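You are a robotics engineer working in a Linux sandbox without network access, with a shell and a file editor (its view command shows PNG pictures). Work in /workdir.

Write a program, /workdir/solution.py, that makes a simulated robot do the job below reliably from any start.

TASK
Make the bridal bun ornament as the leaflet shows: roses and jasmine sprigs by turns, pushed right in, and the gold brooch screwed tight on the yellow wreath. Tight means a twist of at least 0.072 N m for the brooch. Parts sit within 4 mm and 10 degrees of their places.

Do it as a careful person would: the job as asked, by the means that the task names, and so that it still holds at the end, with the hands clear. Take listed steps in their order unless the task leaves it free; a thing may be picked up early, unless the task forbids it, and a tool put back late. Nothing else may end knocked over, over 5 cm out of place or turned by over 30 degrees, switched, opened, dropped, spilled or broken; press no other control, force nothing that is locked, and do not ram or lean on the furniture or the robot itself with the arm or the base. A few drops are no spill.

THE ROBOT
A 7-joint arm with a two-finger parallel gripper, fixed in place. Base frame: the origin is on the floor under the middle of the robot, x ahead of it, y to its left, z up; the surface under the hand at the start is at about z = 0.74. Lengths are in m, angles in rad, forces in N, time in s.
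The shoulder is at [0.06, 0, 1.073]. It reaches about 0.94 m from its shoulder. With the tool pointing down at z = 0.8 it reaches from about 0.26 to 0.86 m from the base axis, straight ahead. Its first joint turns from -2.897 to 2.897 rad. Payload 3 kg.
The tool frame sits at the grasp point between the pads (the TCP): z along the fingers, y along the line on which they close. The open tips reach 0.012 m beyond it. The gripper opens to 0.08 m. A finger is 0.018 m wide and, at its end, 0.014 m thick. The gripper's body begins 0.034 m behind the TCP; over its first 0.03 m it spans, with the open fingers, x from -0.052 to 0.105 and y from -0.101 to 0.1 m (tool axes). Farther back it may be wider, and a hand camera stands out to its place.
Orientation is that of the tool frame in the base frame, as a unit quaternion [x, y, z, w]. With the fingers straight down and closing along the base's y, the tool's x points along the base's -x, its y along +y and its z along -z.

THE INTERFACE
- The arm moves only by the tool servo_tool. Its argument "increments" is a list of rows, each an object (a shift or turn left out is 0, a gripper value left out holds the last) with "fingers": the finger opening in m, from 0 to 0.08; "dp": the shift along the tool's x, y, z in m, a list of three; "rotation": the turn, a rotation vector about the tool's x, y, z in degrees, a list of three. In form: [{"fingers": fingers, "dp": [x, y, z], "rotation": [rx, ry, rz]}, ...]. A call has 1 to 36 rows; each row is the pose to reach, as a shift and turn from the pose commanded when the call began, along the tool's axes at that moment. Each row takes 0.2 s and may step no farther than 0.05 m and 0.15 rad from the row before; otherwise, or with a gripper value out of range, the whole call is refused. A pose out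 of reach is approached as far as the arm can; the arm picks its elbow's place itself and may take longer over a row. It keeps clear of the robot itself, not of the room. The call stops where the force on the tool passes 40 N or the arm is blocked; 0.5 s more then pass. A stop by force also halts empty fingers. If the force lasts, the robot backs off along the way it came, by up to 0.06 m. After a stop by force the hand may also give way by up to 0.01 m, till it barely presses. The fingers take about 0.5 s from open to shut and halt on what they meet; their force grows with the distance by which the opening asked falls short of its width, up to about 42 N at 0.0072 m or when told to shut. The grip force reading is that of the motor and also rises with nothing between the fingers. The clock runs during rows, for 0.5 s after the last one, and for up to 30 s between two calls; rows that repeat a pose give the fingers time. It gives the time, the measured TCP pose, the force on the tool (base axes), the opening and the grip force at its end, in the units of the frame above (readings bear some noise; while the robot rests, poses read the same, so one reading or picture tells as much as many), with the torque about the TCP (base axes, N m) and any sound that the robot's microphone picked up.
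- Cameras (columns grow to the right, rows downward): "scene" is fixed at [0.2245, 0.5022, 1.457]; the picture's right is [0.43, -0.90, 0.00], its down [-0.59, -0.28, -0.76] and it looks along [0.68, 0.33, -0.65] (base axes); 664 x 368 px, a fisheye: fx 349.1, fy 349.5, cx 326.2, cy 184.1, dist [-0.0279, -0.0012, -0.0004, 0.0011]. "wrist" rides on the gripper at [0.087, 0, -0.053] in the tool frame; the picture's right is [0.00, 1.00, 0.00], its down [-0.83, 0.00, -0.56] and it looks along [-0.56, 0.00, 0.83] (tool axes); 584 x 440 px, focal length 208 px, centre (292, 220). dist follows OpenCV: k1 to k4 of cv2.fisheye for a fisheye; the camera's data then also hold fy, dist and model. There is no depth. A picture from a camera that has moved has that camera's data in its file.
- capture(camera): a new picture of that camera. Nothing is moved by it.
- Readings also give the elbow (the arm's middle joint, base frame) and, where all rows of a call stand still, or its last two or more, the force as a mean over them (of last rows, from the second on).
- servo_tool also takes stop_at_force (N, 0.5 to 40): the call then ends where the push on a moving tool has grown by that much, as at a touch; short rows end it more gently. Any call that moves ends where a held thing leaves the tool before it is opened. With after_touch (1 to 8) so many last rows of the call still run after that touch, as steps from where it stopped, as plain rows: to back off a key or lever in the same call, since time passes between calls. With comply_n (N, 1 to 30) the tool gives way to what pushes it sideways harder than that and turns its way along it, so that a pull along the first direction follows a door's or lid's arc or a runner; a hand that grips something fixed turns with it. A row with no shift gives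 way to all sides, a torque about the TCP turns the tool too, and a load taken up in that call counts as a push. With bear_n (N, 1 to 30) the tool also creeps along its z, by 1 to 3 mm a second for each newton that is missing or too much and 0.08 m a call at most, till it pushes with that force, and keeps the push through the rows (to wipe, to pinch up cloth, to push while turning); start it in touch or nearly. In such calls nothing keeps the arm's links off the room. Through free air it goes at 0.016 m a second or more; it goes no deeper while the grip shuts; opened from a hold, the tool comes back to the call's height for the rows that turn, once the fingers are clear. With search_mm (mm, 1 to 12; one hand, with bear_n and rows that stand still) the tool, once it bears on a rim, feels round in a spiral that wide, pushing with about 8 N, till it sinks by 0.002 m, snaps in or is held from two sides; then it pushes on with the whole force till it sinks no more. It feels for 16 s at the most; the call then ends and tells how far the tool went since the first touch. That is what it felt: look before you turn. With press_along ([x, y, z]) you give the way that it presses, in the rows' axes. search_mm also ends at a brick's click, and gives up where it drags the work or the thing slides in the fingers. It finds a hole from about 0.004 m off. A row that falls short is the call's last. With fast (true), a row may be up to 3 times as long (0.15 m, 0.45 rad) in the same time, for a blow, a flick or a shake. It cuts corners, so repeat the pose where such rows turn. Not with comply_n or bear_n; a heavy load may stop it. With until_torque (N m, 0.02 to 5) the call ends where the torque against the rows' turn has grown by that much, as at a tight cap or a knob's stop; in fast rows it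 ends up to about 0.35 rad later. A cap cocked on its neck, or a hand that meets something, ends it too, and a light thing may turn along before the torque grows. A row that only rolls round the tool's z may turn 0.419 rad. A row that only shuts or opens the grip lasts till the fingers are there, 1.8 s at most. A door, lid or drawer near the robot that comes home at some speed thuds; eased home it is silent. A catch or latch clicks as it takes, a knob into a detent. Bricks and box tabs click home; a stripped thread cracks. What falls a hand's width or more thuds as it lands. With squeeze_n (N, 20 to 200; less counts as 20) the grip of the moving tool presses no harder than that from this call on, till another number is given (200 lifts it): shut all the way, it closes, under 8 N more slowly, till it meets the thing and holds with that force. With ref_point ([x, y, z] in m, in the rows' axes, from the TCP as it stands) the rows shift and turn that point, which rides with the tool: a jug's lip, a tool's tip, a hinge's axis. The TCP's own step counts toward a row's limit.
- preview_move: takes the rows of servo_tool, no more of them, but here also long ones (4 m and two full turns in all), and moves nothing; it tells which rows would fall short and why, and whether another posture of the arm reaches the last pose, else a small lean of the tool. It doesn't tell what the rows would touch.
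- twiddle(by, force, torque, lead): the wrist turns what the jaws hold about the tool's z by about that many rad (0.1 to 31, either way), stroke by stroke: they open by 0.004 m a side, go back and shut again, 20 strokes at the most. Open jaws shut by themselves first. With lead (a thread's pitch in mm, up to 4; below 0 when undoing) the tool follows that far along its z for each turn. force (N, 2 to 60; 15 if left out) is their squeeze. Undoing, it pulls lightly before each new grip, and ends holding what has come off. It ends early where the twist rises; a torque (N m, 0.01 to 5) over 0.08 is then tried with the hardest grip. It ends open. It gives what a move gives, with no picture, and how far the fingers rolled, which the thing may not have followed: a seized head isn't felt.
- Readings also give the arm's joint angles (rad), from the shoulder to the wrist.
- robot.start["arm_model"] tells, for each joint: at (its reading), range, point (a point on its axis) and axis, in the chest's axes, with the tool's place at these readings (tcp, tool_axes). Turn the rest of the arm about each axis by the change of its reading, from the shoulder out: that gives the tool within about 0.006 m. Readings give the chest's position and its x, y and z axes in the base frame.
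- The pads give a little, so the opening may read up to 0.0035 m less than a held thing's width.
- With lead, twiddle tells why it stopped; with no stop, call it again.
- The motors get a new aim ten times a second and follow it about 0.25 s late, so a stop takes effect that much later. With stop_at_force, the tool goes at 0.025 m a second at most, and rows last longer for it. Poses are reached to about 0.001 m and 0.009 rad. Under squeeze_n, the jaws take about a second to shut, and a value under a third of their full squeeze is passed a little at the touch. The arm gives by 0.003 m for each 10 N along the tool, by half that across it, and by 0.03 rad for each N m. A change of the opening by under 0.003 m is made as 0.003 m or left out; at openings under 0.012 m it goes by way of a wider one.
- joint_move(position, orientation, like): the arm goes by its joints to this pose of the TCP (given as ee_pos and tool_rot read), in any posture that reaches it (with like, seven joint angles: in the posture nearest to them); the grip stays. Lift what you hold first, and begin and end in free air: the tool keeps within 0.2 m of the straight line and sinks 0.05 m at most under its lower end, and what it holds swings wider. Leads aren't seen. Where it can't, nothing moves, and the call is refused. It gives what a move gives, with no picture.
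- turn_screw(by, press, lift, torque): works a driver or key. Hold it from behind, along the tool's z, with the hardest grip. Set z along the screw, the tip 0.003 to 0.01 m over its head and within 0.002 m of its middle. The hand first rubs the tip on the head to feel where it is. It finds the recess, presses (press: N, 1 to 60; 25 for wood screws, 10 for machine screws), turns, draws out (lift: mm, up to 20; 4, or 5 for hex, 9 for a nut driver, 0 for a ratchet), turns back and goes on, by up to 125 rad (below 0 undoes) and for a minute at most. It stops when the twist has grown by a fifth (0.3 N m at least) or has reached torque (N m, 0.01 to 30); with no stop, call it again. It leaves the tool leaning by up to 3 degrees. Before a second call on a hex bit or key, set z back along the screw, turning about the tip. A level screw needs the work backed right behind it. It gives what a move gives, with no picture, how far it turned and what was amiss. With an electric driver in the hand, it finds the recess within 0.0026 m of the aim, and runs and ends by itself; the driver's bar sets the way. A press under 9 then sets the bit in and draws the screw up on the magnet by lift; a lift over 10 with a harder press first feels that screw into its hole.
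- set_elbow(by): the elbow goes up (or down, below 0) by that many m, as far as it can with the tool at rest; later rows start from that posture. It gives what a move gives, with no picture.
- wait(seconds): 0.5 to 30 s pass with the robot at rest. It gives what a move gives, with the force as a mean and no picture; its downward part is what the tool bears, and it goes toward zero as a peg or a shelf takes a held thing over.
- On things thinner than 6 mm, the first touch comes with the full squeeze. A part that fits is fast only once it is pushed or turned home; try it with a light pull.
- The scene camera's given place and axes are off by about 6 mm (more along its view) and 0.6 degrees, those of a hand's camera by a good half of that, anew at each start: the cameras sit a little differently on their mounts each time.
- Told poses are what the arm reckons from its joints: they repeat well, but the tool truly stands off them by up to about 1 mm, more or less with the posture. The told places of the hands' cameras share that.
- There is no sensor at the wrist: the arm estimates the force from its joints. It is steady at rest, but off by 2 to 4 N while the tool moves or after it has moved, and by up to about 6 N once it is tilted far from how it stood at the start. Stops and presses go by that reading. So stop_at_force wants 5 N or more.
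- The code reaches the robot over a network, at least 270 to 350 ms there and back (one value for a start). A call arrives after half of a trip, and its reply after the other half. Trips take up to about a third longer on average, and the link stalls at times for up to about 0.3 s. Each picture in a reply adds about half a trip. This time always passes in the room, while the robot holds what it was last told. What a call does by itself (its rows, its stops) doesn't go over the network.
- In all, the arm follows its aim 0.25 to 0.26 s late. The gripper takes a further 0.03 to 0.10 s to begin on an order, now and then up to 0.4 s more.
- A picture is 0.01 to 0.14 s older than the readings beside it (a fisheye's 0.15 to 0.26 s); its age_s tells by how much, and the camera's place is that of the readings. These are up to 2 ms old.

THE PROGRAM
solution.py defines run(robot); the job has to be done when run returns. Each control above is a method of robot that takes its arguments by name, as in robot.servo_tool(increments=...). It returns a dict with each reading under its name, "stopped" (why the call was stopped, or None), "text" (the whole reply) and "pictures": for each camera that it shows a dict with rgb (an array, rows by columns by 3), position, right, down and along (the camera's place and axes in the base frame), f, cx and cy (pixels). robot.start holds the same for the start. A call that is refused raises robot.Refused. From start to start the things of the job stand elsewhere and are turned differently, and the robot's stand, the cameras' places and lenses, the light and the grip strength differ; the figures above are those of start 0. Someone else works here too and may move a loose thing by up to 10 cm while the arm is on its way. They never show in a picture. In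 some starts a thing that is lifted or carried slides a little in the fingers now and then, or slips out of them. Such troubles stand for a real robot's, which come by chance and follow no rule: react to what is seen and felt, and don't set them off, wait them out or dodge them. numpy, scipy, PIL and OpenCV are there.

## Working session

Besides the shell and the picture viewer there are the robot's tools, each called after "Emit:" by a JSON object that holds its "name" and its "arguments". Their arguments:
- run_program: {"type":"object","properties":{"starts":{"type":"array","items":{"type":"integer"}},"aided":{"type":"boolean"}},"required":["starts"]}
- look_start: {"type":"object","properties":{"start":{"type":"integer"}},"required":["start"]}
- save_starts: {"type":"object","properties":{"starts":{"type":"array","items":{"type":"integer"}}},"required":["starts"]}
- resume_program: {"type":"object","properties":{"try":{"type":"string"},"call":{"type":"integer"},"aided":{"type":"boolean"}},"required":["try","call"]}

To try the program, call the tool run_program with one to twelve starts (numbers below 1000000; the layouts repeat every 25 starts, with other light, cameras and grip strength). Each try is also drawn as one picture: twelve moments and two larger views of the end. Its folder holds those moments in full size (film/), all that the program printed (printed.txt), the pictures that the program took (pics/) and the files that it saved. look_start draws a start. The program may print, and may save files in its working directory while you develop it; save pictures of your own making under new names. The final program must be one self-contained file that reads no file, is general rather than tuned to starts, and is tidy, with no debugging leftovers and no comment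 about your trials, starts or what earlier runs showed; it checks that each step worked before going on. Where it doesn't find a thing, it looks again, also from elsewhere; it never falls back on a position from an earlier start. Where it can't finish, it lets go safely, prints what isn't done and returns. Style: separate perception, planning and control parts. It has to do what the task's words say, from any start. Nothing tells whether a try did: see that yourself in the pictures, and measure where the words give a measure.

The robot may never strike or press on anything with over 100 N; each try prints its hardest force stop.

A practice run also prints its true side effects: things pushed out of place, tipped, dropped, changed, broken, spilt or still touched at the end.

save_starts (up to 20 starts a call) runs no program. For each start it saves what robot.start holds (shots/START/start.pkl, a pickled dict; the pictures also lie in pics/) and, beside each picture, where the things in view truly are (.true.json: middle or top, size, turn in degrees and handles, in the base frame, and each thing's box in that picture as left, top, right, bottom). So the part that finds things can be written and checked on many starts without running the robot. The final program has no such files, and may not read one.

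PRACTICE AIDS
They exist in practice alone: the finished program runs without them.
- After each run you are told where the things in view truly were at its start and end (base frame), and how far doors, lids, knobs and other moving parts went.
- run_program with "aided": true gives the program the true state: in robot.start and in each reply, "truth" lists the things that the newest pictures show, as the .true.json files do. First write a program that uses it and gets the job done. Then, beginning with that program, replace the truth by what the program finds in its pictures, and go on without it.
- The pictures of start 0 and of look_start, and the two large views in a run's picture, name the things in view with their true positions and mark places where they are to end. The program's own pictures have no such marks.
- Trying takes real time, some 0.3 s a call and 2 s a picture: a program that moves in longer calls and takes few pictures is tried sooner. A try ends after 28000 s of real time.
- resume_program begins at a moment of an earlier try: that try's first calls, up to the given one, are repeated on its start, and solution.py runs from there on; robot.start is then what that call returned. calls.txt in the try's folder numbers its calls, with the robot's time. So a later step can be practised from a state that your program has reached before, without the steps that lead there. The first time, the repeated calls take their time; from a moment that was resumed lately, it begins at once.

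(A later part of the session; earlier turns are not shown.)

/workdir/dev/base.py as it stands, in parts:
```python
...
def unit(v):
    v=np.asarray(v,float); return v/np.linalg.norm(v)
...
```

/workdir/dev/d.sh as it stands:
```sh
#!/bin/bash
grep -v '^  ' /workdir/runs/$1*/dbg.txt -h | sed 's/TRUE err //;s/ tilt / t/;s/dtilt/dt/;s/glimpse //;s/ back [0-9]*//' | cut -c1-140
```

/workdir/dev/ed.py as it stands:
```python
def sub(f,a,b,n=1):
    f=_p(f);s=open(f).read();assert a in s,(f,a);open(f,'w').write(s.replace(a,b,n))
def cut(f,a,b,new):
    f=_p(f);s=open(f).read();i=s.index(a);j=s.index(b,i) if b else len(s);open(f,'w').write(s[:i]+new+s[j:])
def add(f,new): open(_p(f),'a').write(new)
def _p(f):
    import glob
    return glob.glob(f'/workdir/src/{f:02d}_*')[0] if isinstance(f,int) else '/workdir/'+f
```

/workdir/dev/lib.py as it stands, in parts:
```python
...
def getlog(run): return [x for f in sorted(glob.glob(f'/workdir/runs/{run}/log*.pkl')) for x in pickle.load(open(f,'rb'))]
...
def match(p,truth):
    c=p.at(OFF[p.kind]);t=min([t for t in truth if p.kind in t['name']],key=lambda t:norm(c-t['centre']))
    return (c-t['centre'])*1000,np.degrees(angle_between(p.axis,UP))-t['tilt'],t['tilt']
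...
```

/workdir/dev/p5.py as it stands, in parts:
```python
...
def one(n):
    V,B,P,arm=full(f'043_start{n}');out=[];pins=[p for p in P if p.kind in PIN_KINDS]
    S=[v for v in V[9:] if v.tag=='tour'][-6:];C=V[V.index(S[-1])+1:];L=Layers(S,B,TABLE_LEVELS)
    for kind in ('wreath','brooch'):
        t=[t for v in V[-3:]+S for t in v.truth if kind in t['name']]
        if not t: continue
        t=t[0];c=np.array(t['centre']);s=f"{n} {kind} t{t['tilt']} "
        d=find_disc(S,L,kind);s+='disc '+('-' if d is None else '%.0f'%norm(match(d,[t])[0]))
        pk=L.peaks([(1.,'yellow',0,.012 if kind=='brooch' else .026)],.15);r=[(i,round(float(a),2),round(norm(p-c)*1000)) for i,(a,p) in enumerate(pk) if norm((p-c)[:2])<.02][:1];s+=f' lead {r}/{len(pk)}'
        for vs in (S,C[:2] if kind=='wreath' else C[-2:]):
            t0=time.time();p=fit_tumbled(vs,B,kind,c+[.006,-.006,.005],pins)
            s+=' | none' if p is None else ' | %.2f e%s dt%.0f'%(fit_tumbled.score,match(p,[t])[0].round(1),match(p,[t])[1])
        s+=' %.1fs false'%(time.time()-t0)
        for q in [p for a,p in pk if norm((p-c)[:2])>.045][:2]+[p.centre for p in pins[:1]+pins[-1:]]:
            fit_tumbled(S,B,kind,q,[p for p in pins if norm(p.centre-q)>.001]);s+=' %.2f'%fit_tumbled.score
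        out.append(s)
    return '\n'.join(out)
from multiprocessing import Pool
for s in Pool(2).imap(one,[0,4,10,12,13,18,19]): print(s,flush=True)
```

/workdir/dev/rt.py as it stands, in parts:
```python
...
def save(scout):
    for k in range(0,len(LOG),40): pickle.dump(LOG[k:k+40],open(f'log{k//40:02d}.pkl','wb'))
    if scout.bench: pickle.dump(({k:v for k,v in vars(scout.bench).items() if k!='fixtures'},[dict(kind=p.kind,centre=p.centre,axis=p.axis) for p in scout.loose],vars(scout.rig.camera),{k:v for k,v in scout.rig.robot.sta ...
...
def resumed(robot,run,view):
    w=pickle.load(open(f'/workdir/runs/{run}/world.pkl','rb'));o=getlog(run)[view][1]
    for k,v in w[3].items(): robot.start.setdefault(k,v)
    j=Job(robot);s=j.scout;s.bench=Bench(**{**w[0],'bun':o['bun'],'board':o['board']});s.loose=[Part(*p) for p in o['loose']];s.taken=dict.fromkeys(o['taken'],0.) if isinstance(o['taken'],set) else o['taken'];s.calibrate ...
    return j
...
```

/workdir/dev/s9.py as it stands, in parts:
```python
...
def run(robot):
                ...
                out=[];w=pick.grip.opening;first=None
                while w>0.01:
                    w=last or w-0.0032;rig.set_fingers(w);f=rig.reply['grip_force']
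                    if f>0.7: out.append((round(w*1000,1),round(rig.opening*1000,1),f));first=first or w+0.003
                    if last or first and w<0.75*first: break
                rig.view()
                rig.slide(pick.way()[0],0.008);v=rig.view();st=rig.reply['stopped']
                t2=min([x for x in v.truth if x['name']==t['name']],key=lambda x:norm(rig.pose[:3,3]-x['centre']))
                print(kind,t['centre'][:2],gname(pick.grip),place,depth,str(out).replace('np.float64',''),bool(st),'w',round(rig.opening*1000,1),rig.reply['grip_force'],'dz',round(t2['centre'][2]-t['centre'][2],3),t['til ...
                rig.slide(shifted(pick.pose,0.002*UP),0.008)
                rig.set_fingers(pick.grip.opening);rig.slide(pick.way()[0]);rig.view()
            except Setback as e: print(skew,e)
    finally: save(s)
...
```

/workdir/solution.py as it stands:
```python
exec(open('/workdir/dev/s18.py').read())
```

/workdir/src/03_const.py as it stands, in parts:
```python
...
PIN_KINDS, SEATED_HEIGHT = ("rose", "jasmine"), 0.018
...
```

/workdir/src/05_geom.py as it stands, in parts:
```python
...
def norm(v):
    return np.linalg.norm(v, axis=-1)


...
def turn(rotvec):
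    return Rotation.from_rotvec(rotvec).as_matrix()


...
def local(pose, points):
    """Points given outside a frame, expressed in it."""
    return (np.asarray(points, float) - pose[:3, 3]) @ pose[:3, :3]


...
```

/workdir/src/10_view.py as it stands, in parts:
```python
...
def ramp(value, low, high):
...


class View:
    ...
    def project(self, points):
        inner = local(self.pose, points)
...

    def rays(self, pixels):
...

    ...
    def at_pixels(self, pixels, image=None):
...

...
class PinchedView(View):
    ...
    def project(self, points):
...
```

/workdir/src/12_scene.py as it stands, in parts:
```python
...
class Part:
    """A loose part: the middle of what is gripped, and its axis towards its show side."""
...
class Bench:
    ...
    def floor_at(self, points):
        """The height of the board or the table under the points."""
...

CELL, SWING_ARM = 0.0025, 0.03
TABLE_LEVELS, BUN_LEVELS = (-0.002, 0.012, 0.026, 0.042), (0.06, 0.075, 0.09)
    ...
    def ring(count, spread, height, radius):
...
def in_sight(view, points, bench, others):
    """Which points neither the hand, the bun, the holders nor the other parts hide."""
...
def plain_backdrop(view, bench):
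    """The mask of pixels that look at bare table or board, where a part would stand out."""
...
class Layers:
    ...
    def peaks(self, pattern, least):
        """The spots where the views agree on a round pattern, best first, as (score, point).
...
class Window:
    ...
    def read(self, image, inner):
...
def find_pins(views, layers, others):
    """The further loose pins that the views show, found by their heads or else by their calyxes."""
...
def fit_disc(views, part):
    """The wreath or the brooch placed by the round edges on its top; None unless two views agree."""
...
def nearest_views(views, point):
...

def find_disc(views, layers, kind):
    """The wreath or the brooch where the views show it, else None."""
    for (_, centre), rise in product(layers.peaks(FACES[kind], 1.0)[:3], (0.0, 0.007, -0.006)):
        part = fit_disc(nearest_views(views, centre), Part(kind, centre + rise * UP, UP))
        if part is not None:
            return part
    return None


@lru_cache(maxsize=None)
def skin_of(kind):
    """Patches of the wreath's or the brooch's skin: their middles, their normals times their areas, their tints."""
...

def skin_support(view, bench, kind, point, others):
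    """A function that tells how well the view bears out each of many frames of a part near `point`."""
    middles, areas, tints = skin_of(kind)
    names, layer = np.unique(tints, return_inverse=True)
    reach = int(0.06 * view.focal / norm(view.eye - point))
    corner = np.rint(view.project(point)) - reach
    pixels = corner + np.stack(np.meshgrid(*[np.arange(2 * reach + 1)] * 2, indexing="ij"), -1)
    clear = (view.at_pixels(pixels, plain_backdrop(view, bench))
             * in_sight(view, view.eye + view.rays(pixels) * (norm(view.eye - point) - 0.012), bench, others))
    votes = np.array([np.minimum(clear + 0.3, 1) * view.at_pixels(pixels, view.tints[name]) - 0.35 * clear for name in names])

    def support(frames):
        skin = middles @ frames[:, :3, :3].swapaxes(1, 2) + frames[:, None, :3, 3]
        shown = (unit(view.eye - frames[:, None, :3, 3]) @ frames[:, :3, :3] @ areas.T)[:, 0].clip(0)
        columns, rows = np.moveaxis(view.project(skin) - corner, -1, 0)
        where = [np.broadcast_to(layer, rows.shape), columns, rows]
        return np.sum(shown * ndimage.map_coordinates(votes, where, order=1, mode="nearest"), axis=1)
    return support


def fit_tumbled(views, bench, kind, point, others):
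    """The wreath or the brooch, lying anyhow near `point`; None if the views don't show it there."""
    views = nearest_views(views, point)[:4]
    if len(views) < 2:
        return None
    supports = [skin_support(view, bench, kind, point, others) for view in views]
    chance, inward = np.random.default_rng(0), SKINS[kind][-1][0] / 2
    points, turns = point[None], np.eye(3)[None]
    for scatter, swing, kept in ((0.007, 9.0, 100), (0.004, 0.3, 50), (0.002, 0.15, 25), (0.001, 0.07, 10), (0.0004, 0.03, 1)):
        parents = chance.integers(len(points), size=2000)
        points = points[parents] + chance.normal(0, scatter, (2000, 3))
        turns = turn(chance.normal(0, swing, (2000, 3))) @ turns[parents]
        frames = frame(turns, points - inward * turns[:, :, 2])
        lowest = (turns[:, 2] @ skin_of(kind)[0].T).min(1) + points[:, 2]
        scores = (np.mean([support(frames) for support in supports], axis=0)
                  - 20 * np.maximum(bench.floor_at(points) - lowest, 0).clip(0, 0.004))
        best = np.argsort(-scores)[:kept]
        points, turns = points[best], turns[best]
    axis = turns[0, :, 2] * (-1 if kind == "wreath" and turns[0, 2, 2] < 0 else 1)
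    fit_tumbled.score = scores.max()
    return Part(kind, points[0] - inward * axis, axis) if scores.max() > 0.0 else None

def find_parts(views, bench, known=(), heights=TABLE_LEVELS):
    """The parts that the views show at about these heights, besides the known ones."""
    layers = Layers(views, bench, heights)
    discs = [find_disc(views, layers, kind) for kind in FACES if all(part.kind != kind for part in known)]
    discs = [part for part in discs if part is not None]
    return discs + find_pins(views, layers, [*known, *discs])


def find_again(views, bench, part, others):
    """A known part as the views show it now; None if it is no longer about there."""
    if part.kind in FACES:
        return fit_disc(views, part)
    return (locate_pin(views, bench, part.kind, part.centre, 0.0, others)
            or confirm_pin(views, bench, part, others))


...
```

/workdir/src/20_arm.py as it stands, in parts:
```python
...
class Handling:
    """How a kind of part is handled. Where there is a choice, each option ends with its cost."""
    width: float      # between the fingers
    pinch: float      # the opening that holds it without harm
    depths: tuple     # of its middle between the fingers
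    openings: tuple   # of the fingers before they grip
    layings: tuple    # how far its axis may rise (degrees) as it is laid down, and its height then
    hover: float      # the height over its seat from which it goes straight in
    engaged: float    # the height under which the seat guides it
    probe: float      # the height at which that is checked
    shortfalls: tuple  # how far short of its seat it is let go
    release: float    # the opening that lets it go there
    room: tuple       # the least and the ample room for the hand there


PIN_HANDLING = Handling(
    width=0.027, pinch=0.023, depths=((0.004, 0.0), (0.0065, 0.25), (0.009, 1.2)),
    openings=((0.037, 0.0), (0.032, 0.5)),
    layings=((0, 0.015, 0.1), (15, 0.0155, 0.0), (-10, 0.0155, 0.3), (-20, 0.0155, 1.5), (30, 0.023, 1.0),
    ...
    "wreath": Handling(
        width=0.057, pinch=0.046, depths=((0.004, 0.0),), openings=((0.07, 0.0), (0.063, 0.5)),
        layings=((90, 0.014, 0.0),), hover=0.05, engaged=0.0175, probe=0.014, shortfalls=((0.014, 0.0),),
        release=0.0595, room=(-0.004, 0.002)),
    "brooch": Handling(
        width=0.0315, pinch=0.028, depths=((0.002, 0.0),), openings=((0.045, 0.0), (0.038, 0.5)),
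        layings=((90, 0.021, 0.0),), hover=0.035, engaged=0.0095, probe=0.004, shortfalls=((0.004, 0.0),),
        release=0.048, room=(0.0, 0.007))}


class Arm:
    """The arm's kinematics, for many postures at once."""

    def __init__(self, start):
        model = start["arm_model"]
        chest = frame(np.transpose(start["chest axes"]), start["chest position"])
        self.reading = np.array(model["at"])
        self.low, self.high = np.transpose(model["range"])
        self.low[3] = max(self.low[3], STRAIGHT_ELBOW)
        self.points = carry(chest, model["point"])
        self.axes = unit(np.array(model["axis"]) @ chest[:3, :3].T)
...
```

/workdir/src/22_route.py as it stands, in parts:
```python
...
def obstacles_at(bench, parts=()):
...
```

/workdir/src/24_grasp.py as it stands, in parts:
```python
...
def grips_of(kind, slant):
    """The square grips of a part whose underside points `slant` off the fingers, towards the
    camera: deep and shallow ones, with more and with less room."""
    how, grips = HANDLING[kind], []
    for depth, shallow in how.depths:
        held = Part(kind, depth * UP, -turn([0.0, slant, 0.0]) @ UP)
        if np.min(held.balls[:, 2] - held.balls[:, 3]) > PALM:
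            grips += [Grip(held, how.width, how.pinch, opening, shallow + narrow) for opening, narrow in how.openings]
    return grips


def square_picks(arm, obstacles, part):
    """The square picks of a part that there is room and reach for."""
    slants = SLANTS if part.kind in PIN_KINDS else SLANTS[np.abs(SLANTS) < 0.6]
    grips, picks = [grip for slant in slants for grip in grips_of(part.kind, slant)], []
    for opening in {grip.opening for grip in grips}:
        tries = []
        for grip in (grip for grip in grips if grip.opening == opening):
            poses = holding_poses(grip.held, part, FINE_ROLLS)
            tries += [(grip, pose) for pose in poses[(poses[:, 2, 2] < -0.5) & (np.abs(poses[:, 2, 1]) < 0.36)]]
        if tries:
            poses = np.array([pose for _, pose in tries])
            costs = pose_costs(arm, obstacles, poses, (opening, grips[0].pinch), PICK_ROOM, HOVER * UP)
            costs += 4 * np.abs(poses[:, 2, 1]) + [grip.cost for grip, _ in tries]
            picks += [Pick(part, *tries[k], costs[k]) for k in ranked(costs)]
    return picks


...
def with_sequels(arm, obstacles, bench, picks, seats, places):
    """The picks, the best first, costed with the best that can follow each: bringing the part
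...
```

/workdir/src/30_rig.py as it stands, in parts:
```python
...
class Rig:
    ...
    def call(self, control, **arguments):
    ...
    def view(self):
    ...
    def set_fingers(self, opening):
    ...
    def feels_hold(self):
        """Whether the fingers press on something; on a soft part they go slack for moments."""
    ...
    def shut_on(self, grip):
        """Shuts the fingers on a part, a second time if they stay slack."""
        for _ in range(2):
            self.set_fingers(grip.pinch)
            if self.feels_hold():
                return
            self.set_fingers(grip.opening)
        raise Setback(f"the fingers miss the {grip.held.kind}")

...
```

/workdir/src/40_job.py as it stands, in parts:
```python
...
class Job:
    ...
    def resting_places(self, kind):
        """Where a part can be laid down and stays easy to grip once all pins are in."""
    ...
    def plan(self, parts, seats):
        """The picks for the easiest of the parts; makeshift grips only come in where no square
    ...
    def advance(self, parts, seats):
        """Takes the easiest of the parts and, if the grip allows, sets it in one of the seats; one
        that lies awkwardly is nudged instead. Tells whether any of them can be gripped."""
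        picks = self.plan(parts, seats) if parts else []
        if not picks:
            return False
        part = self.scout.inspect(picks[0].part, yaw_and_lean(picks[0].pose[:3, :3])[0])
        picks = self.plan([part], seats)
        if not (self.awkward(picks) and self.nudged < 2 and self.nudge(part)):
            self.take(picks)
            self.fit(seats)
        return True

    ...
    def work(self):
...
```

```bash
cd /workdir; cat > /tmp/e7.py <<'EOF'
exec(open('/workdir/dev/ed.py').read())
cut(12,"def find_disc(views","@lru_cache(maxsize=None)\ndef skin_of","")
cut(12,"def skin_support","def find_parts(",'''def skin_support(view, bench, kind, point, others):
    """A function that tells how well the view bears out each of many parts of a kind near
    `point`, given by their centres and axes."""
    middles, areas, tints = skin_of(kind)
    names, layer = np.unique(tints, return_inverse=True)
    span = norm(view.eye - point)
    reach = int(0.06 * view.focal / span)
    corner = np.rint(view.project(point)) - reach
    pixels = corner + np.stack(np.meshgrid(*[np.arange(2 * reach + 1)] * 2, indexing="ij"), -1)
    clear = (view.at_pixels(pixels, plain_backdrop(view, bench))
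             * in_sight(view, view.eye + view.rays(pixels) * (span - 0.012), bench, others))
    votes = np.minimum(clear + 0.3, 1) * [view.at_pixels(pixels, view.tints[name]) for name in names] - 0.35 * clear

    def support(centres, axes):
        level = unit(np.cross(axes, [1e-3, 0.0, 1.0]))
        planes = np.stack([level, np.cross(axes, level), axes], 1)
        shown = np.maximum((planes @ unit(view.eye - centres)[..., None])[..., 0] @ areas.T, 0)
        columns, rows = np.moveaxis(view.project(centres[:, None] + middles @ planes) - corner, -1, 0)
        where = [np.broadcast_to(layer, rows.shape), columns, rows]
        return np.sum(shown * ndimage.map_coordinates(votes, where, order=1, mode="nearest"), axis=1)
    return support


def fit_tumbled(views, bench, kind, point, others):
    """The wreath lying anyhow near `point`, or the brooch on its face, its back or its side;
    None if the views don't show it there."""
    supports = [skin_support(view, bench, kind, point, others) for view in views[:4]]
    chance, middle = np.random.default_rng(0), SKINS[kind][-1][0] / 2
    points, axes = point[None], UP[None]
    for scatter, swing, kept in ((0.007, 100.0, 100), (0.004, 0.3, 50), (0.002, 0.15, 25), (0.0007, 0.06, 1)):
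        parents = chance.integers(len(points), size=2500)
        points = points[parents] + chance.normal(0, scatter, (2500, 3))
        axes = unit(axes[parents] + chance.normal(0, swing, (2500, 3)))
        if kind == "wreath":
            axes *= np.sign(axes[:, 2:])
        else:
            axes = unit(axes * np.where(np.abs(axes[:, 2:]) > 0.7, UP, 1 - UP))
        scores = np.mean([support(points - middle * axes, axes) for support in supports], axis=0)
        best = np.argsort(-scores)[:kept]
        points, axes = points[best], axes[best]
    fit_tumbled.score = scores.max()
    return Part(kind, points[0] - middle * axes[0], axes[0]) if scores.max() > 0.18 else None


def locate_disc(views, bench, kind, point, others):
    """The wreath or the brooch near a point: by its round edges if it lies flat, else by its
    skin. None if the views don't show it there."""
    views = nearest_views(views, point)
    if len(views) < 2:
        return None
    flats = (fit_disc(views, Part(kind, point + rise * UP, UP)) for rise in (0.0, 0.007, -0.006))
    flat = next(filter(None, flats), None)
    if flat and (kind == "brooch" or flat.centre[2] < bench.floor_at(flat.centre) + 0.017
                 or norm((local(bench.board, flat.centre) - STANDS)[:, :2]).min() < 0.004):
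        return flat
    tumbled = fit_tumbled(views, bench, kind, point, others)
    if tumbled and tumbled.axis[2] > UPRIGHT:
        return fit_disc(views, replace(tumbled, axis=UP)) or flat
    return tumbled or flat


def find_disc(views, layers, kind, others):
    """The wreath or the brooch where the views show its face or its colour, else None."""
    radius = max(ring[1] for ring in SKINS[kind])
    blobs = [(score, point) for score, point in layers.peaks([(1.0, "yellow", 0.0, 0.85 * radius)], 0.25)
             if all(norm(part.centre - point) > (0.045 if part.kind in FACES else 0.02) for part in others)]
    leads = layers.peaks(FACES[kind], 1.0)[:3] + blobs[:3]
    return next(filter(None, (locate_disc(views, layers.bench, kind, point, others) for _, point in leads)), None)


''')
cut(12,"    discs = [find_disc(","def find_again",'''    discs = []
    for kind in FACES:
        if all(part.kind != kind for part in known):
            discs += filter(None, [find_disc(views, layers, kind, [*known, *discs])])
    return discs + find_pins(views, layers, [*known, *discs])


''')
sub(12,'''        return fit_disc(views, part)
    return (locate_pin''','''        return locate_disc(views, bench, part.kind, part.centre, others)
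    return (locate_pin''')
sub(12,'''    if part.kind in FACES:
        sights = (''','''    if part.kind in FACES and part.axis[2] < UPRIGHT:
        support = skin_support(view, bench, part.kind, part.centre, others)
        return part if support(part.centre[None], part.axis[None])[0] > 0.1 else None
    if part.kind in FACES:
        sights = (''')
sub(12,"CELL, SWING_ARM = 0.0025, 0.03","CELL, SWING_ARM, UPRIGHT = 0.0025, 0.03, np.cos(np.radians(16.0))")
# planning
sub(20,"    depths: tuple     # of its middle between the fingers\n","    depths: tuple     # of its centre between the fingers\n    waist: float      # the place on its axis about which a grip is slanted\n")
sub(20,"(0.009, 1.2)),\n","(0.009, 1.2)), waist=0.0,\n")
sub(20,"depths=((0.004, 0.0),), openings","depths=((0.004, 0.0),), waist=0.0, openings")
sub(20,'''depths=((0.002, 0.0),), openings=((0.045, 0.0), (0.038, 0.5)),
        layings=((90, 0.021, 0.0),), hover=0.035, engaged=0.0095, probe=0.004, shortfalls=((0.004, 0.0),),
        release=0.048, room=(0.0, 0.007))}''','''depths=((0.002, 0.0),), waist=-0.007, openings=((0.045, 0.0), (0.038, 0.5)),
        layings=((90, 0.021, 0.0), (70, 0.024, 1.0), (0, 0.017, 4.0)), hover=0.035, engaged=0.0095, probe=0.004,
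        shortfalls=((0.004, 0.0),), release=0.048, room=(0.0, 0.007))}''')
sub(20,"layings=((90, 0.014, 0.0),), hover=0.05, engaged=0.0175, probe=0.014, shortfalls=((0.014, 0.0),),\n        release","layings=((90, 0.014, 0.0), (60, 0.026, 1.0)), hover=0.05, engaged=0.0175, probe=0.014,\n        shortfalls=((0.014, 0.0),), release")
sub(24,'''    how, grips = HANDLING[kind], []
    for depth, shallow in how.depths:
        held = Part(kind, depth * UP, -turn([0.0, slant, 0.0]) @ UP)
''','''    how, grips, axis = HANDLING[kind], [], -turn([0.0, slant, 0.0]) @ UP
    for depth, shallow in how.depths:
        held = Part(kind, depth * UP - how.waist * (UP + axis), axis)
''')
sub(24,"slants = SLANTS if part.kind in PIN_KINDS else SLANTS[np.abs(SLANTS) < 0.6]","slants = SLANTS if part.kind in PIN_KINDS or part.axis[2] < UPRIGHT else SLANTS[np.abs(SLANTS) < 0.6]")
sub(30,'''            self.set_fingers(grip.pinch)
            if self.feels_hold():''','''            self.set_fingers(grip.pinch)
            if self.stopped:
                self.call("wait", seconds=1.0)
            if self.feels_hold():''')
sub('dev/p5.py',"d=find_disc(S,L,kind);s+='disc '+('-' if d is None else '%.0f'%norm(match(d,[t])[0]))","d=find_disc(S,L,kind,pins);f=lambda p:' | none' if p is None else ' | %.2f e%s dt%.0f az%.0f'%(fit_tumbled.score,match(p,[t])[0].round(1),match(p,[t])[1],np.degrees(np.arctan2(p.axis[1],p.axis[0])));s+=f(d)")
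cut('dev/p5.py',"        pk=L.peaks","        out.append","        if d: s+=f(find_again(C[:2] if kind=='wreath' else C[-2:],B,d,pins));pins=pins+[d];s+=' yaw%.0f'%t['yaw']\n        if d and d.axis[2]<.9:\n            O=obstacles_at(B,pins[:-1]);pl=with_sequels(arm,O,B,square_picks(arm,O,d),SEATS[kind],resting_places(arm,O,B,kind))\n            s+=' NOPICK' if not pl else ' pick c%.1f ax %s lay %s'%(pl[0].cost,pl[0].grip.held.axis.round(2),[(x.part.axis[2].round(1),round(x.cost,1)) for x in layings(arm,O,pl[0].grip,resting_places(arm,O,B,kind))[:1]])\n")
sub('dev/p5.py',"    for kind in ('wreath','brooch'):\n","    for kind in ('wreath','brooch'):\n        fit_tumbled.score=0\n")
EOF
python /tmp/e7.py; python dev/p5.py | sed 's/np.float64//g'
```

```text
0 wreath t40  | 0.21 e[-1.3 -0.3  0.9] dt-0 az142 | 0.28 e[-0.7 -0.4 -0.5] dt-5 az139 yaw-18 pick c1.9 ax [ 0.5   0.   -0.87] lay [((0.9), (1.0))]
0 brooch t0  | 0.00 e[-0.3  0.3 -0.5] dt0 az0 | 0.00 e[-0.3  0.4 -0.9] dt0 az0 yaw177
4 wreath t0  | 0.00 e[-1.2  1.   0.7] dt0 az0 | 0.00 e[-0.9  1.2  0.3] dt0 az0 yaw176
4 brooch t0  | 0.00 e[-0.1  0.7  0.2] dt0 az0 | 0.00 e[0.  0.7 0.2] dt0 az0 yaw125
10 wreath t0  | 0.00 e[-1.2 -0.5 -1.2] dt0 az0 | 0.00 e[-1.2 -0.7 -1.6] dt0 az0 yaw-45
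10 brooch t0  | 0.00 e[-0.1 -0.  -0.8] dt0 az0 | 0.00 e[-0.2  0.  -0.8] dt0 az0 yaw-26
12 wreath t0  | 0.00 e[ 0.2  0.  -0.1] dt0 az0 | 0.00 e[-0.   0.3 -0.5] dt0 az0 yaw97
12 brooch t0  | 0.00 e[ 0.2 -0.1 -0.3] dt0 az0 | 0.00 e[-0.1  0.1 -0.2] dt0 az0 yaw12
13 wreath t0  | 0.00 e[-0.5 -0.4  0.2] dt0 az0 | 0.00 e[-0.3 -0.1  0.5] dt0 az0 yaw175
13 brooch t180  | 0.36 e[0.2 0.2 1.1] dt0 az180 | 0.39 e[0.  1.1 2.9] dt0 az180 yaw-157 NOPICK
18 wreath t180  | 0.00 e[-0.6 -0.2  0. ] dt-180 az0 | 0.00 e[-0.2 -0.2  0. ] dt-180 az0 yaw-144
18 brooch t90  | 0.39 e[-1.1  2.  -0.8] dt0 az128 | 0.34 e[-1.3  1.9  0.6] dt0 az125 yaw38 pick c4.8 ax [-0.77  0.   -0.64] lay [((0.9), (1.3))]
19 wreath t32  | 0.30 e[-0.3  1.3  0.4] dt-5 az-168 | 0.28 e[-0.2  0.7 -0.3] dt-5 az-167 yaw-152 pick c0.4 ax [ 0.5   0.   -0.87] lay [((1.0), (1.0))]
19 brooch t180  | 0.52 e[ 0.3  1.8 -0.3] dt0 az0 | 0.40 e[-0.8 -3.  -4.9] dt0 az0 yaw37 NOPICK
```

```bash
cd /workdir; cat > /tmp/e8.py <<'EOF'
exec(open('/workdir/dev/ed.py').read())
sub(12,'''        if kind == "wreath":
            axes *= np.sign(axes[:, 2:])
        else:
            axes = unit(axes * np.where(np.abs(axes[:, 2:]) > 0.7, UP, 1 - UP))
        scores = np.mean([support(points - middle * axes, axes) for support in supports], axis=0)
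''','''        if kind == "wreath":
            axes, aloft = axes * np.sign(axes[:, 2:]), 0.0
        else:
            axes = unit(axes * np.where(np.abs(axes[:, 2:]) > 0.7, UP, 1 - UP))
            aloft = points[:, 2] - bench.floor_at(points) - np.interp(axes[:, 2], (-1, 0, 1), BROOCH_RESTS)
        scores = (np.mean([support(points - middle * axes, axes) for support in supports], axis=0)
                  - 0.05 * ramp(np.abs(aloft), 0.0, 0.003))
''')
add(3,'''
# The height of the brooch's middle as it lies on its face, on its side and on its back.
BROOCH_RESTS = (0.0105, 0.0158, 0.0085)
''')
cut(20,'''        width=0.0315''','''\n\nclass Arm''','''        width=0.0315, pinch=0.028, depths=((0.002, 0.0), (0.0045, 1.5)), waist=-0.007,
        openings=((0.045, 0.0), (0.038, 0.5)),
        layings=((90, 0.021, 0.0), (70, 0.024, 1.0), (50, 0.0255, 2.0), (0, 0.017, 4.0), (-15, 0.0165, 4.5)),
        hover=0.035, engaged=0.0095, probe=0.004, shortfalls=((0.004, 0.0),), release=0.048, room=(0.0, 0.007))}
''')
sub('dev/p5.py',"[0,4,10,12,13,18,19]","[13,18,19]")
EOF
python /tmp/e8.py; python dev/p5.py | sed 's/np.float64//g'
```

```text
13 wreath t0  | 0.00 e[-0.5 -0.4  0.2] dt0 az0 | 0.00 e[-0.3 -0.1  0.5] dt0 az0 yaw175
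13 brooch t180  | 0.36 e[-0.1 -0.1  1.5] dt0 az0 | 0.39 e[-0.1  0.2  1.5] dt0 az180 yaw-157 pick c8.2 ax [0.34 0.   0.94] lay [((-0.3), (4.8))]
18 wreath t180  | 0.00 e[-0.6 -0.2  0. ] dt-180 az0 | 0.00 e[-0.2 -0.2  0. ] dt-180 az0 yaw-144
18 brooch t90  | 0.39 e[-2.4  1.3  0.3] dt0 az127 | 0.32 e[-1.2  2.3  0.2] dt0 az125 yaw38 pick c4.6 ax [-0.71  0.   -0.71] lay [((0.9), (1.1))]
19 wreath t32  | 0.30 e[-0.3  1.3  0.4] dt-5 az-168 | 0.28 e[-0.2  0.7 -0.3] dt-5 az-167 yaw-152 pick c0.4 ax [ 0.5   0.   -0.87] lay [((1.0), (1.0))]
19 brooch t180  | 0.50 e[-0.7  2.8  1.9] dt0 az180 | 0.39 e[0.1 1.2 2.2] dt0 az180 yaw37 pick c8.3 ax [0.34 0.   0.94] lay [((-0.3), (5.0))]
```

```bash
cd /workdir; sed -i 's/BROOCH_RESTS = (0.0105,/BROOCH_RESTS = (0.009,/' src/03_const.py; sed -i '/fit_tumbled.score = /d' src/12_scene.py; cat > dev/s19.py <<'EOF'
exec(open('/workdir/dev/rt.py').read())
def run(robot):
    cl=robot.start['clock'];RUN=min(glob.glob('/workdir/runs/043_*'),key=lambda d:norm(np.array(getlog(d.split('/')[-1])[-1][1]['last']['ee_pos'])-robot.start['ee_pos'])).split('/')[-1]
    j=resumed(robot,RUN,-1);s=j.scout;s.loose=[p for p in s.loose if p.kind in PIN_KINDS]
    fs=j.free_seats;j.free_seats=lambda k:[] if k in PIN_KINDS else fs(k);j.clear_round_bun=lambda:False
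    def rd(): j.rig.grip=None;j.tight=True;raise KeyboardInterrupt
    j.run_down=rd
    try: j.work()
    except KeyboardInterrupt: print('brooch engaged')
    finally: save(s)
EOF
echo "exec(open('/workdir/dev/s19.py').read())" > solution.py; for n in 0 6 13 18 19; do tail -1 runs/043_start$n/calls.txt; done
```

```text
66 139.4 s capture
56 116.4 s capture
66 142.1 s capture
63 141.0 s capture
63 129.6 s capture
```

Emit:
{"name": "resume_program", "arguments": {"try": "043_start19", "call": 63, "aided": true}}

```text
start 19: the program ran to its end; ended at 319 s after 88 calls; force stops 0; side effects: juda brooch is still touched; picture: runs/044_start19/film.png
truly, at the start (base frame, m): rose pin middle [0.544, 0.527, 0.765], turned -5.0 degrees; jasmine sprig middle [0.432, 0.484, 0.78], turned -5.0 degrees; rose pin middle [0.178, 0.706, 0.765], turned 67.0 degrees; jasmine sprig middle [0.265, 0.732, 0.765], turned -168.0 degrees; rose pin middle [0.109, 0.548, 0.753], turned 70.0 degrees; jasmine sprig middle [0.246, 0.786, 0.765], turned -140.0 degrees; rose pin middle [0.238, 0.646, 0.765], turned 31.0 degrees; jasmine sprig middle [0.268, 0.399, 0.766], turned 38.0 degrees; rose pin middle [0.247, 0.495, 0.764], turned -161.0 degrees; jasmine sprig middle [0.387, 0.288, 0.749], turned 8.0 degrees; crown wreath middle [0.142, 0.774, 0.768], turned -45.0 degrees; brooch middle [0.528, 0.389, 0.771], turned 135.0 degrees
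truly, at the end (base frame, m): rose pin middle [0.547, 0.526, 0.765], turned -5.0 degrees; jasmine sprig middle [0.432, 0.484, 0.78], turned -5.0 degrees; rose pin middle [0.18, 0.709, 0.765], turned 67.0 degrees; jasmine sprig middle [0.269, 0.733, 0.765], turned -168.0 degrees; rose pin middle [0.109, 0.548, 0.753], turned 70.0 degrees; jasmine sprig middle [0.249, 0.789, 0.765], turned -140.0 degrees; rose pin middle [0.243, 0.648, 0.765], turned 31.0 degrees; jasmine sprig middle [0.268, 0.399, 0.766], turned 38.0 degrees; rose pin middle [0.247, 0.495, 0.764], turned -162.0 degrees; jasmine sprig middle [0.387, 0.288, 0.749], turned 8.0 degrees; crown wreath middle [0.345, 0.586, 0.821], turned -120.0 degrees; brooch middle [0.344, 0.586, 0.842], turned -99.0 degrees; bun pad middle [0.344, 0.586, 0.793], turned -45.0 degrees; bun board middle [0.337, 0.58, 0.759], turned -45.0 degrees; bun ornament leaflet middle [0.54, 0.759, 0.873], turned -42.0 degrees
brooch engaged
```

```bash
cd /workdir; dev/d.sh 044 | cut -c1-130
```

```text
 bun 6 ('[0.1,0.1,0.0]', -0.0) E[-0.9,1.1]0.1 
154s v6 SURVEY missing 0
176s v8 TAKE wreath [-120,-45,22] t26 a-20d4 c0.2 lean 6 [0.3,1.0,0.4] dt -6 (32)
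 8 hover ok  d[0.0,0.0,0.0] a-20d49>a-20d49 [-0.7,0.8,-0.3] dt -6 (32)
 bun 2 ('[0.2,0.4,-0.1]', 0.0) E[-0.5,1.2]0.1 
192s v11 FIT wreath t0 c0.1 lean 20
 11 held ok  d[-0.3,0.5,-0.1] a-20d4>a-20d4 [0.1,0.9,-0.3] dt -9 (9)
 12 held ok  d[-3.1,0.7,-1.1] a-20d4>a-20d3 [-1.6,1.0,4.2] dt -19 (19)
 bun 2 ('[0.7,0.2,0.0]', -0.0) E[0.2,0.9]0.1 
206s v15 SEATS wreath:-0.6 
222s v17 TAKE brooch [190,-7,1] t180 a-160d16 c9.3 lean 20 [-0.9,1.5,0.5] dt 0 (180)
 17 hover ok  d[0.0,0.0,0.0] a-160d57>a-160d57 [-0.7,-1.7,-0.3] dt 0 (180)
243s v18 LAY_DOWN [275,75,16] t105 c5.1 lean 55
268s v20 TAKE brooch [277,68,16] t90 a55d5 c4.3 lean 35 [-1.7,2.8,1.5] dt 0 (90)
 20 hover ok  d[0.0,0.0,0.0] a55d42>a55d42 [-1.8,-0.0,-3.1] dt 0 (90)
281s v21 LAY_DOWN [275,75,24] t20 c1.4 lean 35
298s v23 TAKE brooch [280,74,16] t0 a-0d2 c0.0 lean 0 [-0.1,1.7,0.3] dt 0 (0)
 23 hover ok  d[-0.4,0.1,-0.0] a-0d47>a-0d47 [-1.6,-0.6,-0.3] dt 0 (0)
 bun 2 ('[-0.5,-0.2,-0.0]', -0.0) E[-0.4,1.1]0.1 
314s v26 FIT brooch t0 c0.0 lean 0
 26 held ok  d[-0.8,0.3,0.0] a-0d2>a-0d2 [-0.7,-0.3,0.4] dt 0 (0)
 27 held ok  d[0.0,-0.3,0.0] a0d2>a0d2 [-2.1,-0.1,0.2] dt 0 (0)
```

```bash
cd /workdir; cat > /tmp/e9.py <<'EOF'
exec(open('/workdir/dev/ed.py').read())
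sub(40,'''        picks = self.plan([part], seats)
        if not (self.awkward''','''        seats = seats if part.kind in PIN_KINDS or part.axis[2] > UPRIGHT else ()
        picks = self.plan([part], seats)
        if not (self.awkward''')
EOF
python /tmp/e9.py
```

```text
(no output)
```

Emit:
{"name": "resume_program", "arguments": {"try": "043_start6", "call": 56, "aided": true}}

```text
start 6: the program ran to its end; ended at 222 s after 57 calls; force stops 0; side effects: none; picture: runs/045_start6/film.png
truly, at the start (base frame, m): rose pin middle [0.712, 0.378, 0.765], turned -141.0 degrees; jasmine sprig middle [0.503, 0.457, 0.765], turned -94.0 degrees; rose pin middle [0.304, 0.477, 0.764], turned -75.0 degrees; jasmine sprig middle [0.392, 0.731, 0.765], turned -120.0 degrees; rose pin middle [0.223, 0.661, 0.765], turned -48.0 degrees; jasmine sprig middle [0.318, 0.725, 0.765], turned -36.0 degrees; rose pin middle [0.302, 0.612, 0.765], turned 91.0 degrees; jasmine sprig middle [0.437, 0.327, 0.766], turned -55.0 degrees; rose pin middle [0.369, 0.449, 0.756], turned -131.0 degrees; jasmine sprig middle [0.556, 0.298, 0.765], turned -144.0 degrees; crown wreath middle [0.248, 0.739, 0.768], turned -45.0 degrees; brooch middle [0.634, 0.354, 0.771], turned 135.0 degrees; bun pad middle [0.45, 0.552, 0.793], turned -45.0 degrees; bun board middle [0.443, 0.544, 0.759], turned -45.0 degrees
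truly, at the end (base frame, m): jasmine sprig middle [0.503, 0.457, 0.765], turned -94.0 degrees; rose pin middle [0.304, 0.477, 0.764], turned -75.0 degrees; jasmine sprig middle [0.392, 0.731, 0.765], turned -120.0 degrees; rose pin middle [0.258, 0.611, 0.765], turned 102.0 degrees; jasmine sprig middle [0.316, 0.724, 0.765], turned -65.0 degrees; rose pin middle [0.302, 0.612, 0.765], turned 91.0 degrees; jasmine sprig middle [0.437, 0.327, 0.766], turned -55.0 degrees; rose pin middle [0.369, 0.449, 0.756], turned -131.0 degrees; jasmine sprig middle [0.556, 0.298, 0.765], turned -144.0 degrees; crown wreath middle [0.45, 0.551, 0.821], turned 119.0 degrees; bun pad middle [0.45, 0.552, 0.793], turned -45.0 degrees; bun board middle [0.443, 0.544, 0.759], turned -45.0 degrees; bun ornament leaflet middle [0.653, 0.73, 0.873], turned -37.0 degrees
```

```bash
cd /workdir; dev/d.sh 045 | cut -c1-130
```

```text
 bun 6 ('[0.1,0.1,-0.1]', 0.0) none 
 bun 2 ('[-0.1,0.1,-0.1]', -0.0) none 
151s v8 SEATS  
177s v16 SURVEY missing 1
195s v18 TAKE wreath [-242,60,11] t0 a-10d4 c1.6 lean 10 
 18 hover ok  d[-0.5,0.2,-0.1] a-10d48>a-10d48 
 bun 2 ('[-0.0,-0.0,-0.1]', 0.0) none 
210s v21 FIT wreath t0 c0.0 lean 10
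 21 held ok  d[-1.1,0.4,-0.2] a-10d5>a-10d4 
 22 held ok  d[-1.6,-0.4,-0.3] a-10d4>a-10d4 
 bun 2 ('[-0.1,0.1,0.0]', -0.0) none 
222s v25 SEATS wreath:-0.4 
```

```bash
cd /workdir && wc -l src/*.py && cat dev/rt.py && cat dev/q.sh && ls runs | tail -15
```

```text
    18 src/00_head.py
    66 src/03_const.py
    92 src/05_geom.py
    26 src/06_hand.py
   282 src/10_view.py
   656 src/12_scene.py
   147 src/20_arm.py
   194 src/22_route.py
   340 src/24_grasp.py
   173 src/30_rig.py
   473 src/40_job.py
  2467 total
# runtime dev helpers: loads src, logs views and calls
exec(open('/workdir/dev/lib.py').read())
import traceback
LOG=[];DBG=open('dbg.txt','w');T0=time.time();ST={}
def dbg(*a): print(*a,file=DBG,flush=True)
def mm(v,d=1): return str(np.round(np.array(v)*1000,d).tolist() if d else np.round(np.array(v)*1000).astype(int).tolist()).replace(' ','')
def caller(skip=('follow','slide','travel','go_to','look','_v','set_fingers','_note','call','<listcomp>','feel_to','_feel','close_ups')):
    f=sys._getframe(1)
    while f.f_code.co_name in skip: f=f.f_back
    return f.f_code.co_name
def truth_err(p,truth,R=np.eye(3)):
    if not truth or not any(p.kind in t['name'] for t in truth): return ''
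    e,dt,tt=match(p,truth);return f'TRUE err {mm(e@R/1000)} dtilt {dt:.0f} ({tt})'
def _v(self):
    reply=self.robot.capture(camera='wrist')
    v=View(reply['pictures']['wrist'],self.camera,self.pose,self.opening)
    J=ST.get('job');B=J and J.scout.bench
    o={'pictures':{'wrist':reply['pictures']['wrist']},'truth':reply.get('truth'),'last':{k:x for k,x in self.reply.items() if k not in('truth','pictures')},'held':self.held and (self.held.kind,self.held.centre,self.held.axis),
       'bun':B and B.bun,'board':B and B.board,'taken':J and dict(J.scout.taken),'loose':J and [(p.kind,p.centre,p.axis) for p in J.scout.loose]}
    v.n=len(LOG);v.truth=reply.get('truth');LOG.append((caller(),o))
    dbg('  view',v.n,caller())
    return v
Rig.view=_v
_n=Rig.note
def _note(self,r):
    _n(self,r);self.reply=r
    extra=[l for l in r.get('text','').split('\n') if l.split(':')[0] not in r and l.strip()] if hasattr(self,'began') else ''
    self.began=1;aim=getattr(self,'aim',None);e=''
    if aim is not None: d=np.linalg.inv(self.pose)@aim;e=f'err {mm(d[:3,3])} {np.degrees(norm(rotvec_of(d[:3,:3]))):.1f}'
    dbg(f"  {r['clock']:.1f} {caller()} w{self.opening*1000:.1f}/{self.squeeze} F{mm(np.array(r['force'])/1000,0)} {e}",(r.get('stopped') or '')[:90],r.get('sound',''),r.get('fingers rolled',''),extra or '')
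Rig.note=_note
_fo=Rig.follow
def follow(self,poses,*a,**k):
    self.aim=poses[-1]
    try: return _fo(self,poses,*a,**k)
    finally: self.aim=None
Rig.follow=follow
def gname(g):
    h=getattr(g,'held',g)
    return 'a%.0f'%np.degrees(np.arctan2(-h.axis[0],-h.axis[2]))+('k%.0f'%np.degrees(np.arcsin(-h.axis[1])) if abs(h.axis[1])>.02 else '')+'d%.0f'%(h.centre[2]*1000)
def clock(): return f"{ST['job'].rig.reply['clock']:.0f}s v{len(LOG)}"
_go=Job.go_to
def go_to(self,options,*a):
    p=_go(self,options,*a);B=self.scout.bench;tilt=round(np.degrees(angle_between(p.part.axis,UP)));lean=round(np.degrees(angle_between(p.pose[:3,2],-UP)))
    if isinstance(p,Pick): dbg(clock(),'TAKE',p.part.kind,mm(local(B.board,p.part.centre),0),'tilt',tilt,gname(p.grip),f'c{p.cost:.1f} lean {lean}',truth_err(p.part,LOG[-1][1]['truth']))
    else: dbg(clock(),caller(('go_to',)).upper(),p.seat if p.seat is not None else mm(local(B.board,p.part.centre),0),'tilt',tilt,f'c{p.cost:.1f} lean {lean} back {norm(p.back)*1000:.0f}')
    return p
Job.go_to=go_to
_gl=glimpse;_fp=fit_pin
def fit_pin(*a,**k):
    r=_fp(*a,**k);ST.setdefault('fit',[]).append(r);return r
_sb=slide_between
def slide_between(a,b,h,*o):
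    r=_sb(a,b,h,*o);dbg(' slide',b.n,r if r is None else mm(r),truth_err(h.moved(b.tool),b.truth,b.tool[:3,:3]));return r
def glimpse(view,bench,part,others):
    r=_gl(view,bench,part,others);s='';q=r
    if part.kind in PIN_KINDS: f=ST['fit'][-1];q=f[0];s='%.2f %.2f'%f[1:3]
    T=np.linalg.inv(view.tool)
    if q: s+=f' d{mm((q.centre-part.centre)@view.tool[:3,:3])} {gname(part.moved(T))}>{gname(q.moved(T))}'
    dbg(' glimpse',view.n,'held' if isinstance(view,PinchedView) else 'hover','ok' if r else 'NONE',s,truth_err(part,view.truth,view.tool[:3,:3]))
    return r
_pb=Scout.place_bun
def place_bun(self,views,guess):
    r=_pb(self,views,guess);d=np.linalg.inv(guess)@self.bench.bun
    dbg(' bun',len(views),r and (mm(d[:3,3]),round(float(np.degrees(np.arctan2(d[1,0],d[0,0]))),1)),bun_err(self.bench.bun,views),ST.pop('fb',''));return r
def bun_err(b,views):
    t=[t for v in views for t in v.truth or [] if 'pad' in t['name']]
    return f"E{mm(b[:2,3]-t[-1]['centre'][:2])}{(np.degrees(np.arctan2(b[1,0],b[0,0]))-t[-1]['yaw']+90)%180-90:.1f}" if t and b is not None else 'none'
_fb=fit_blooms
def fit_blooms(views,*a):
    r=_fb(views,*a);ST['fb']='blooms '+bun_err(r,views);return r
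Scout.place_bun=place_bun
_cs=Scout.check_seats
def check_seats(self,*a):
    was=set(self.taken);r=_cs(self,*a)
    dbg(clock(),'SEATS',' '.join(f'{k}:{v*1000:.1f}' for k,v in self.taken.items()),'GONE %s'%(was-set(self.taken)) if was-set(self.taken) else '')
    return r
Scout.check_seats=check_seats
_tw=Rig.twist
def twist(self):
    r=_tw(self);ST.setdefault('tw',[]).append('%.2f'%r);return r
Rig.twist=twist
_st=Job.screw_tight
def screw_tight(self):
    _st(self);dbg(clock(),'TWISTS',*ST.pop('tw',[]))
Job.screw_tight=screw_tight
_sv=Scout.survey
def survey(self):
    _sv(self);dbg(clock(),'SURVEY missing',self.missing())
Scout.survey=survey
def _si(self,*a): dbg(clock(),'SETBACK',*a)
Setback.__init__=_si
def save(scout):
    for k in range(0,len(LOG),40): pickle.dump(LOG[k:k+40],open(f'log{k//40:02d}.pkl','wb'))
    if scout.bench: pickle.dump(({k:v for k,v in vars(scout.bench).items() if k!='fixtures'},[dict(kind=p.kind,centre=p.centre,axis=p.axis) for p in scout.loose],vars(scout.rig.camera),{k:v for k,v in scout.rig.robot.start.items() if k!='pictures'}),open('world.pkl','wb'))
_ji=Job.__init__
def _init(self,robot): _ji(self,robot);ST['job']=self
Job.__init__=_init
_run=run;MAX_SETBACKS=9;MAX_STEPS=60
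def run(robot):
    try: _run(robot)
    finally:
        j=ST['job'];save(j.scout);dbg(clock(),'END real',round(time.time()-T0),'cpu',round(time.process_time()),'taken',len(j.scout.taken),'tight',j.tight)
def resumed(robot,run,view):
    w=pickle.load(open(f'/workdir/runs/{run}/world.pkl','rb'));o=getlog(run)[view][1]
    for k,v in w[3].items(): robot.start.setdefault(k,v)
    j=Job(robot);s=j.scout;s.bench=Bench(**{**w[0],'bun':o['bun'],'board':o['board']});s.loose=[Part(*p) for p in o['loose']];s.taken=dict.fromkeys(o['taken'],0.) if isinstance(o['taken'],set) else o['taken'];s.calibrated=True;vars(j.rig.camera).update(w[2])
    return j
def go_on(robot,run,view):
    j=resumed(robot,run,view)
    try: j.work();j.leave()
    finally: save(j.scout);dbg(clock(),'END real',round(time.time()-T0),'cpu',round(time.process_time()),'taken',len(j.scout.taken),'tight',j.tight)
#!/bin/bash
# only the noteworthy lines of each run
for d in /workdir/runs/$1*; do echo "== $(basename $d) takes $(grep -c ' TAKE ' $d/dbg.txt)"; grep -v '^  ' $d/dbg.txt | sed 's/TRUE err //;s/ tilt / t/;s/dtilt/dt/;s/glimpse //;s/ back [0-9]*//' | grep -v 'hover ok\|^ bun 2 (\|held ok' | grep -B${2:-1} 'SETBACK\|NUDGE\|GONE\|SURVEY\|NONE\|None\|False\|TWISTS\|END' | grep -v '^--' | cut -c1-150; done
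041_start27
042_start32
042_start36
042_start45
042_start46
043_start0
043_start10
043_start12
043_start13
043_start18
043_start19
043_start4
043_start6
044_start19
045_start6
```

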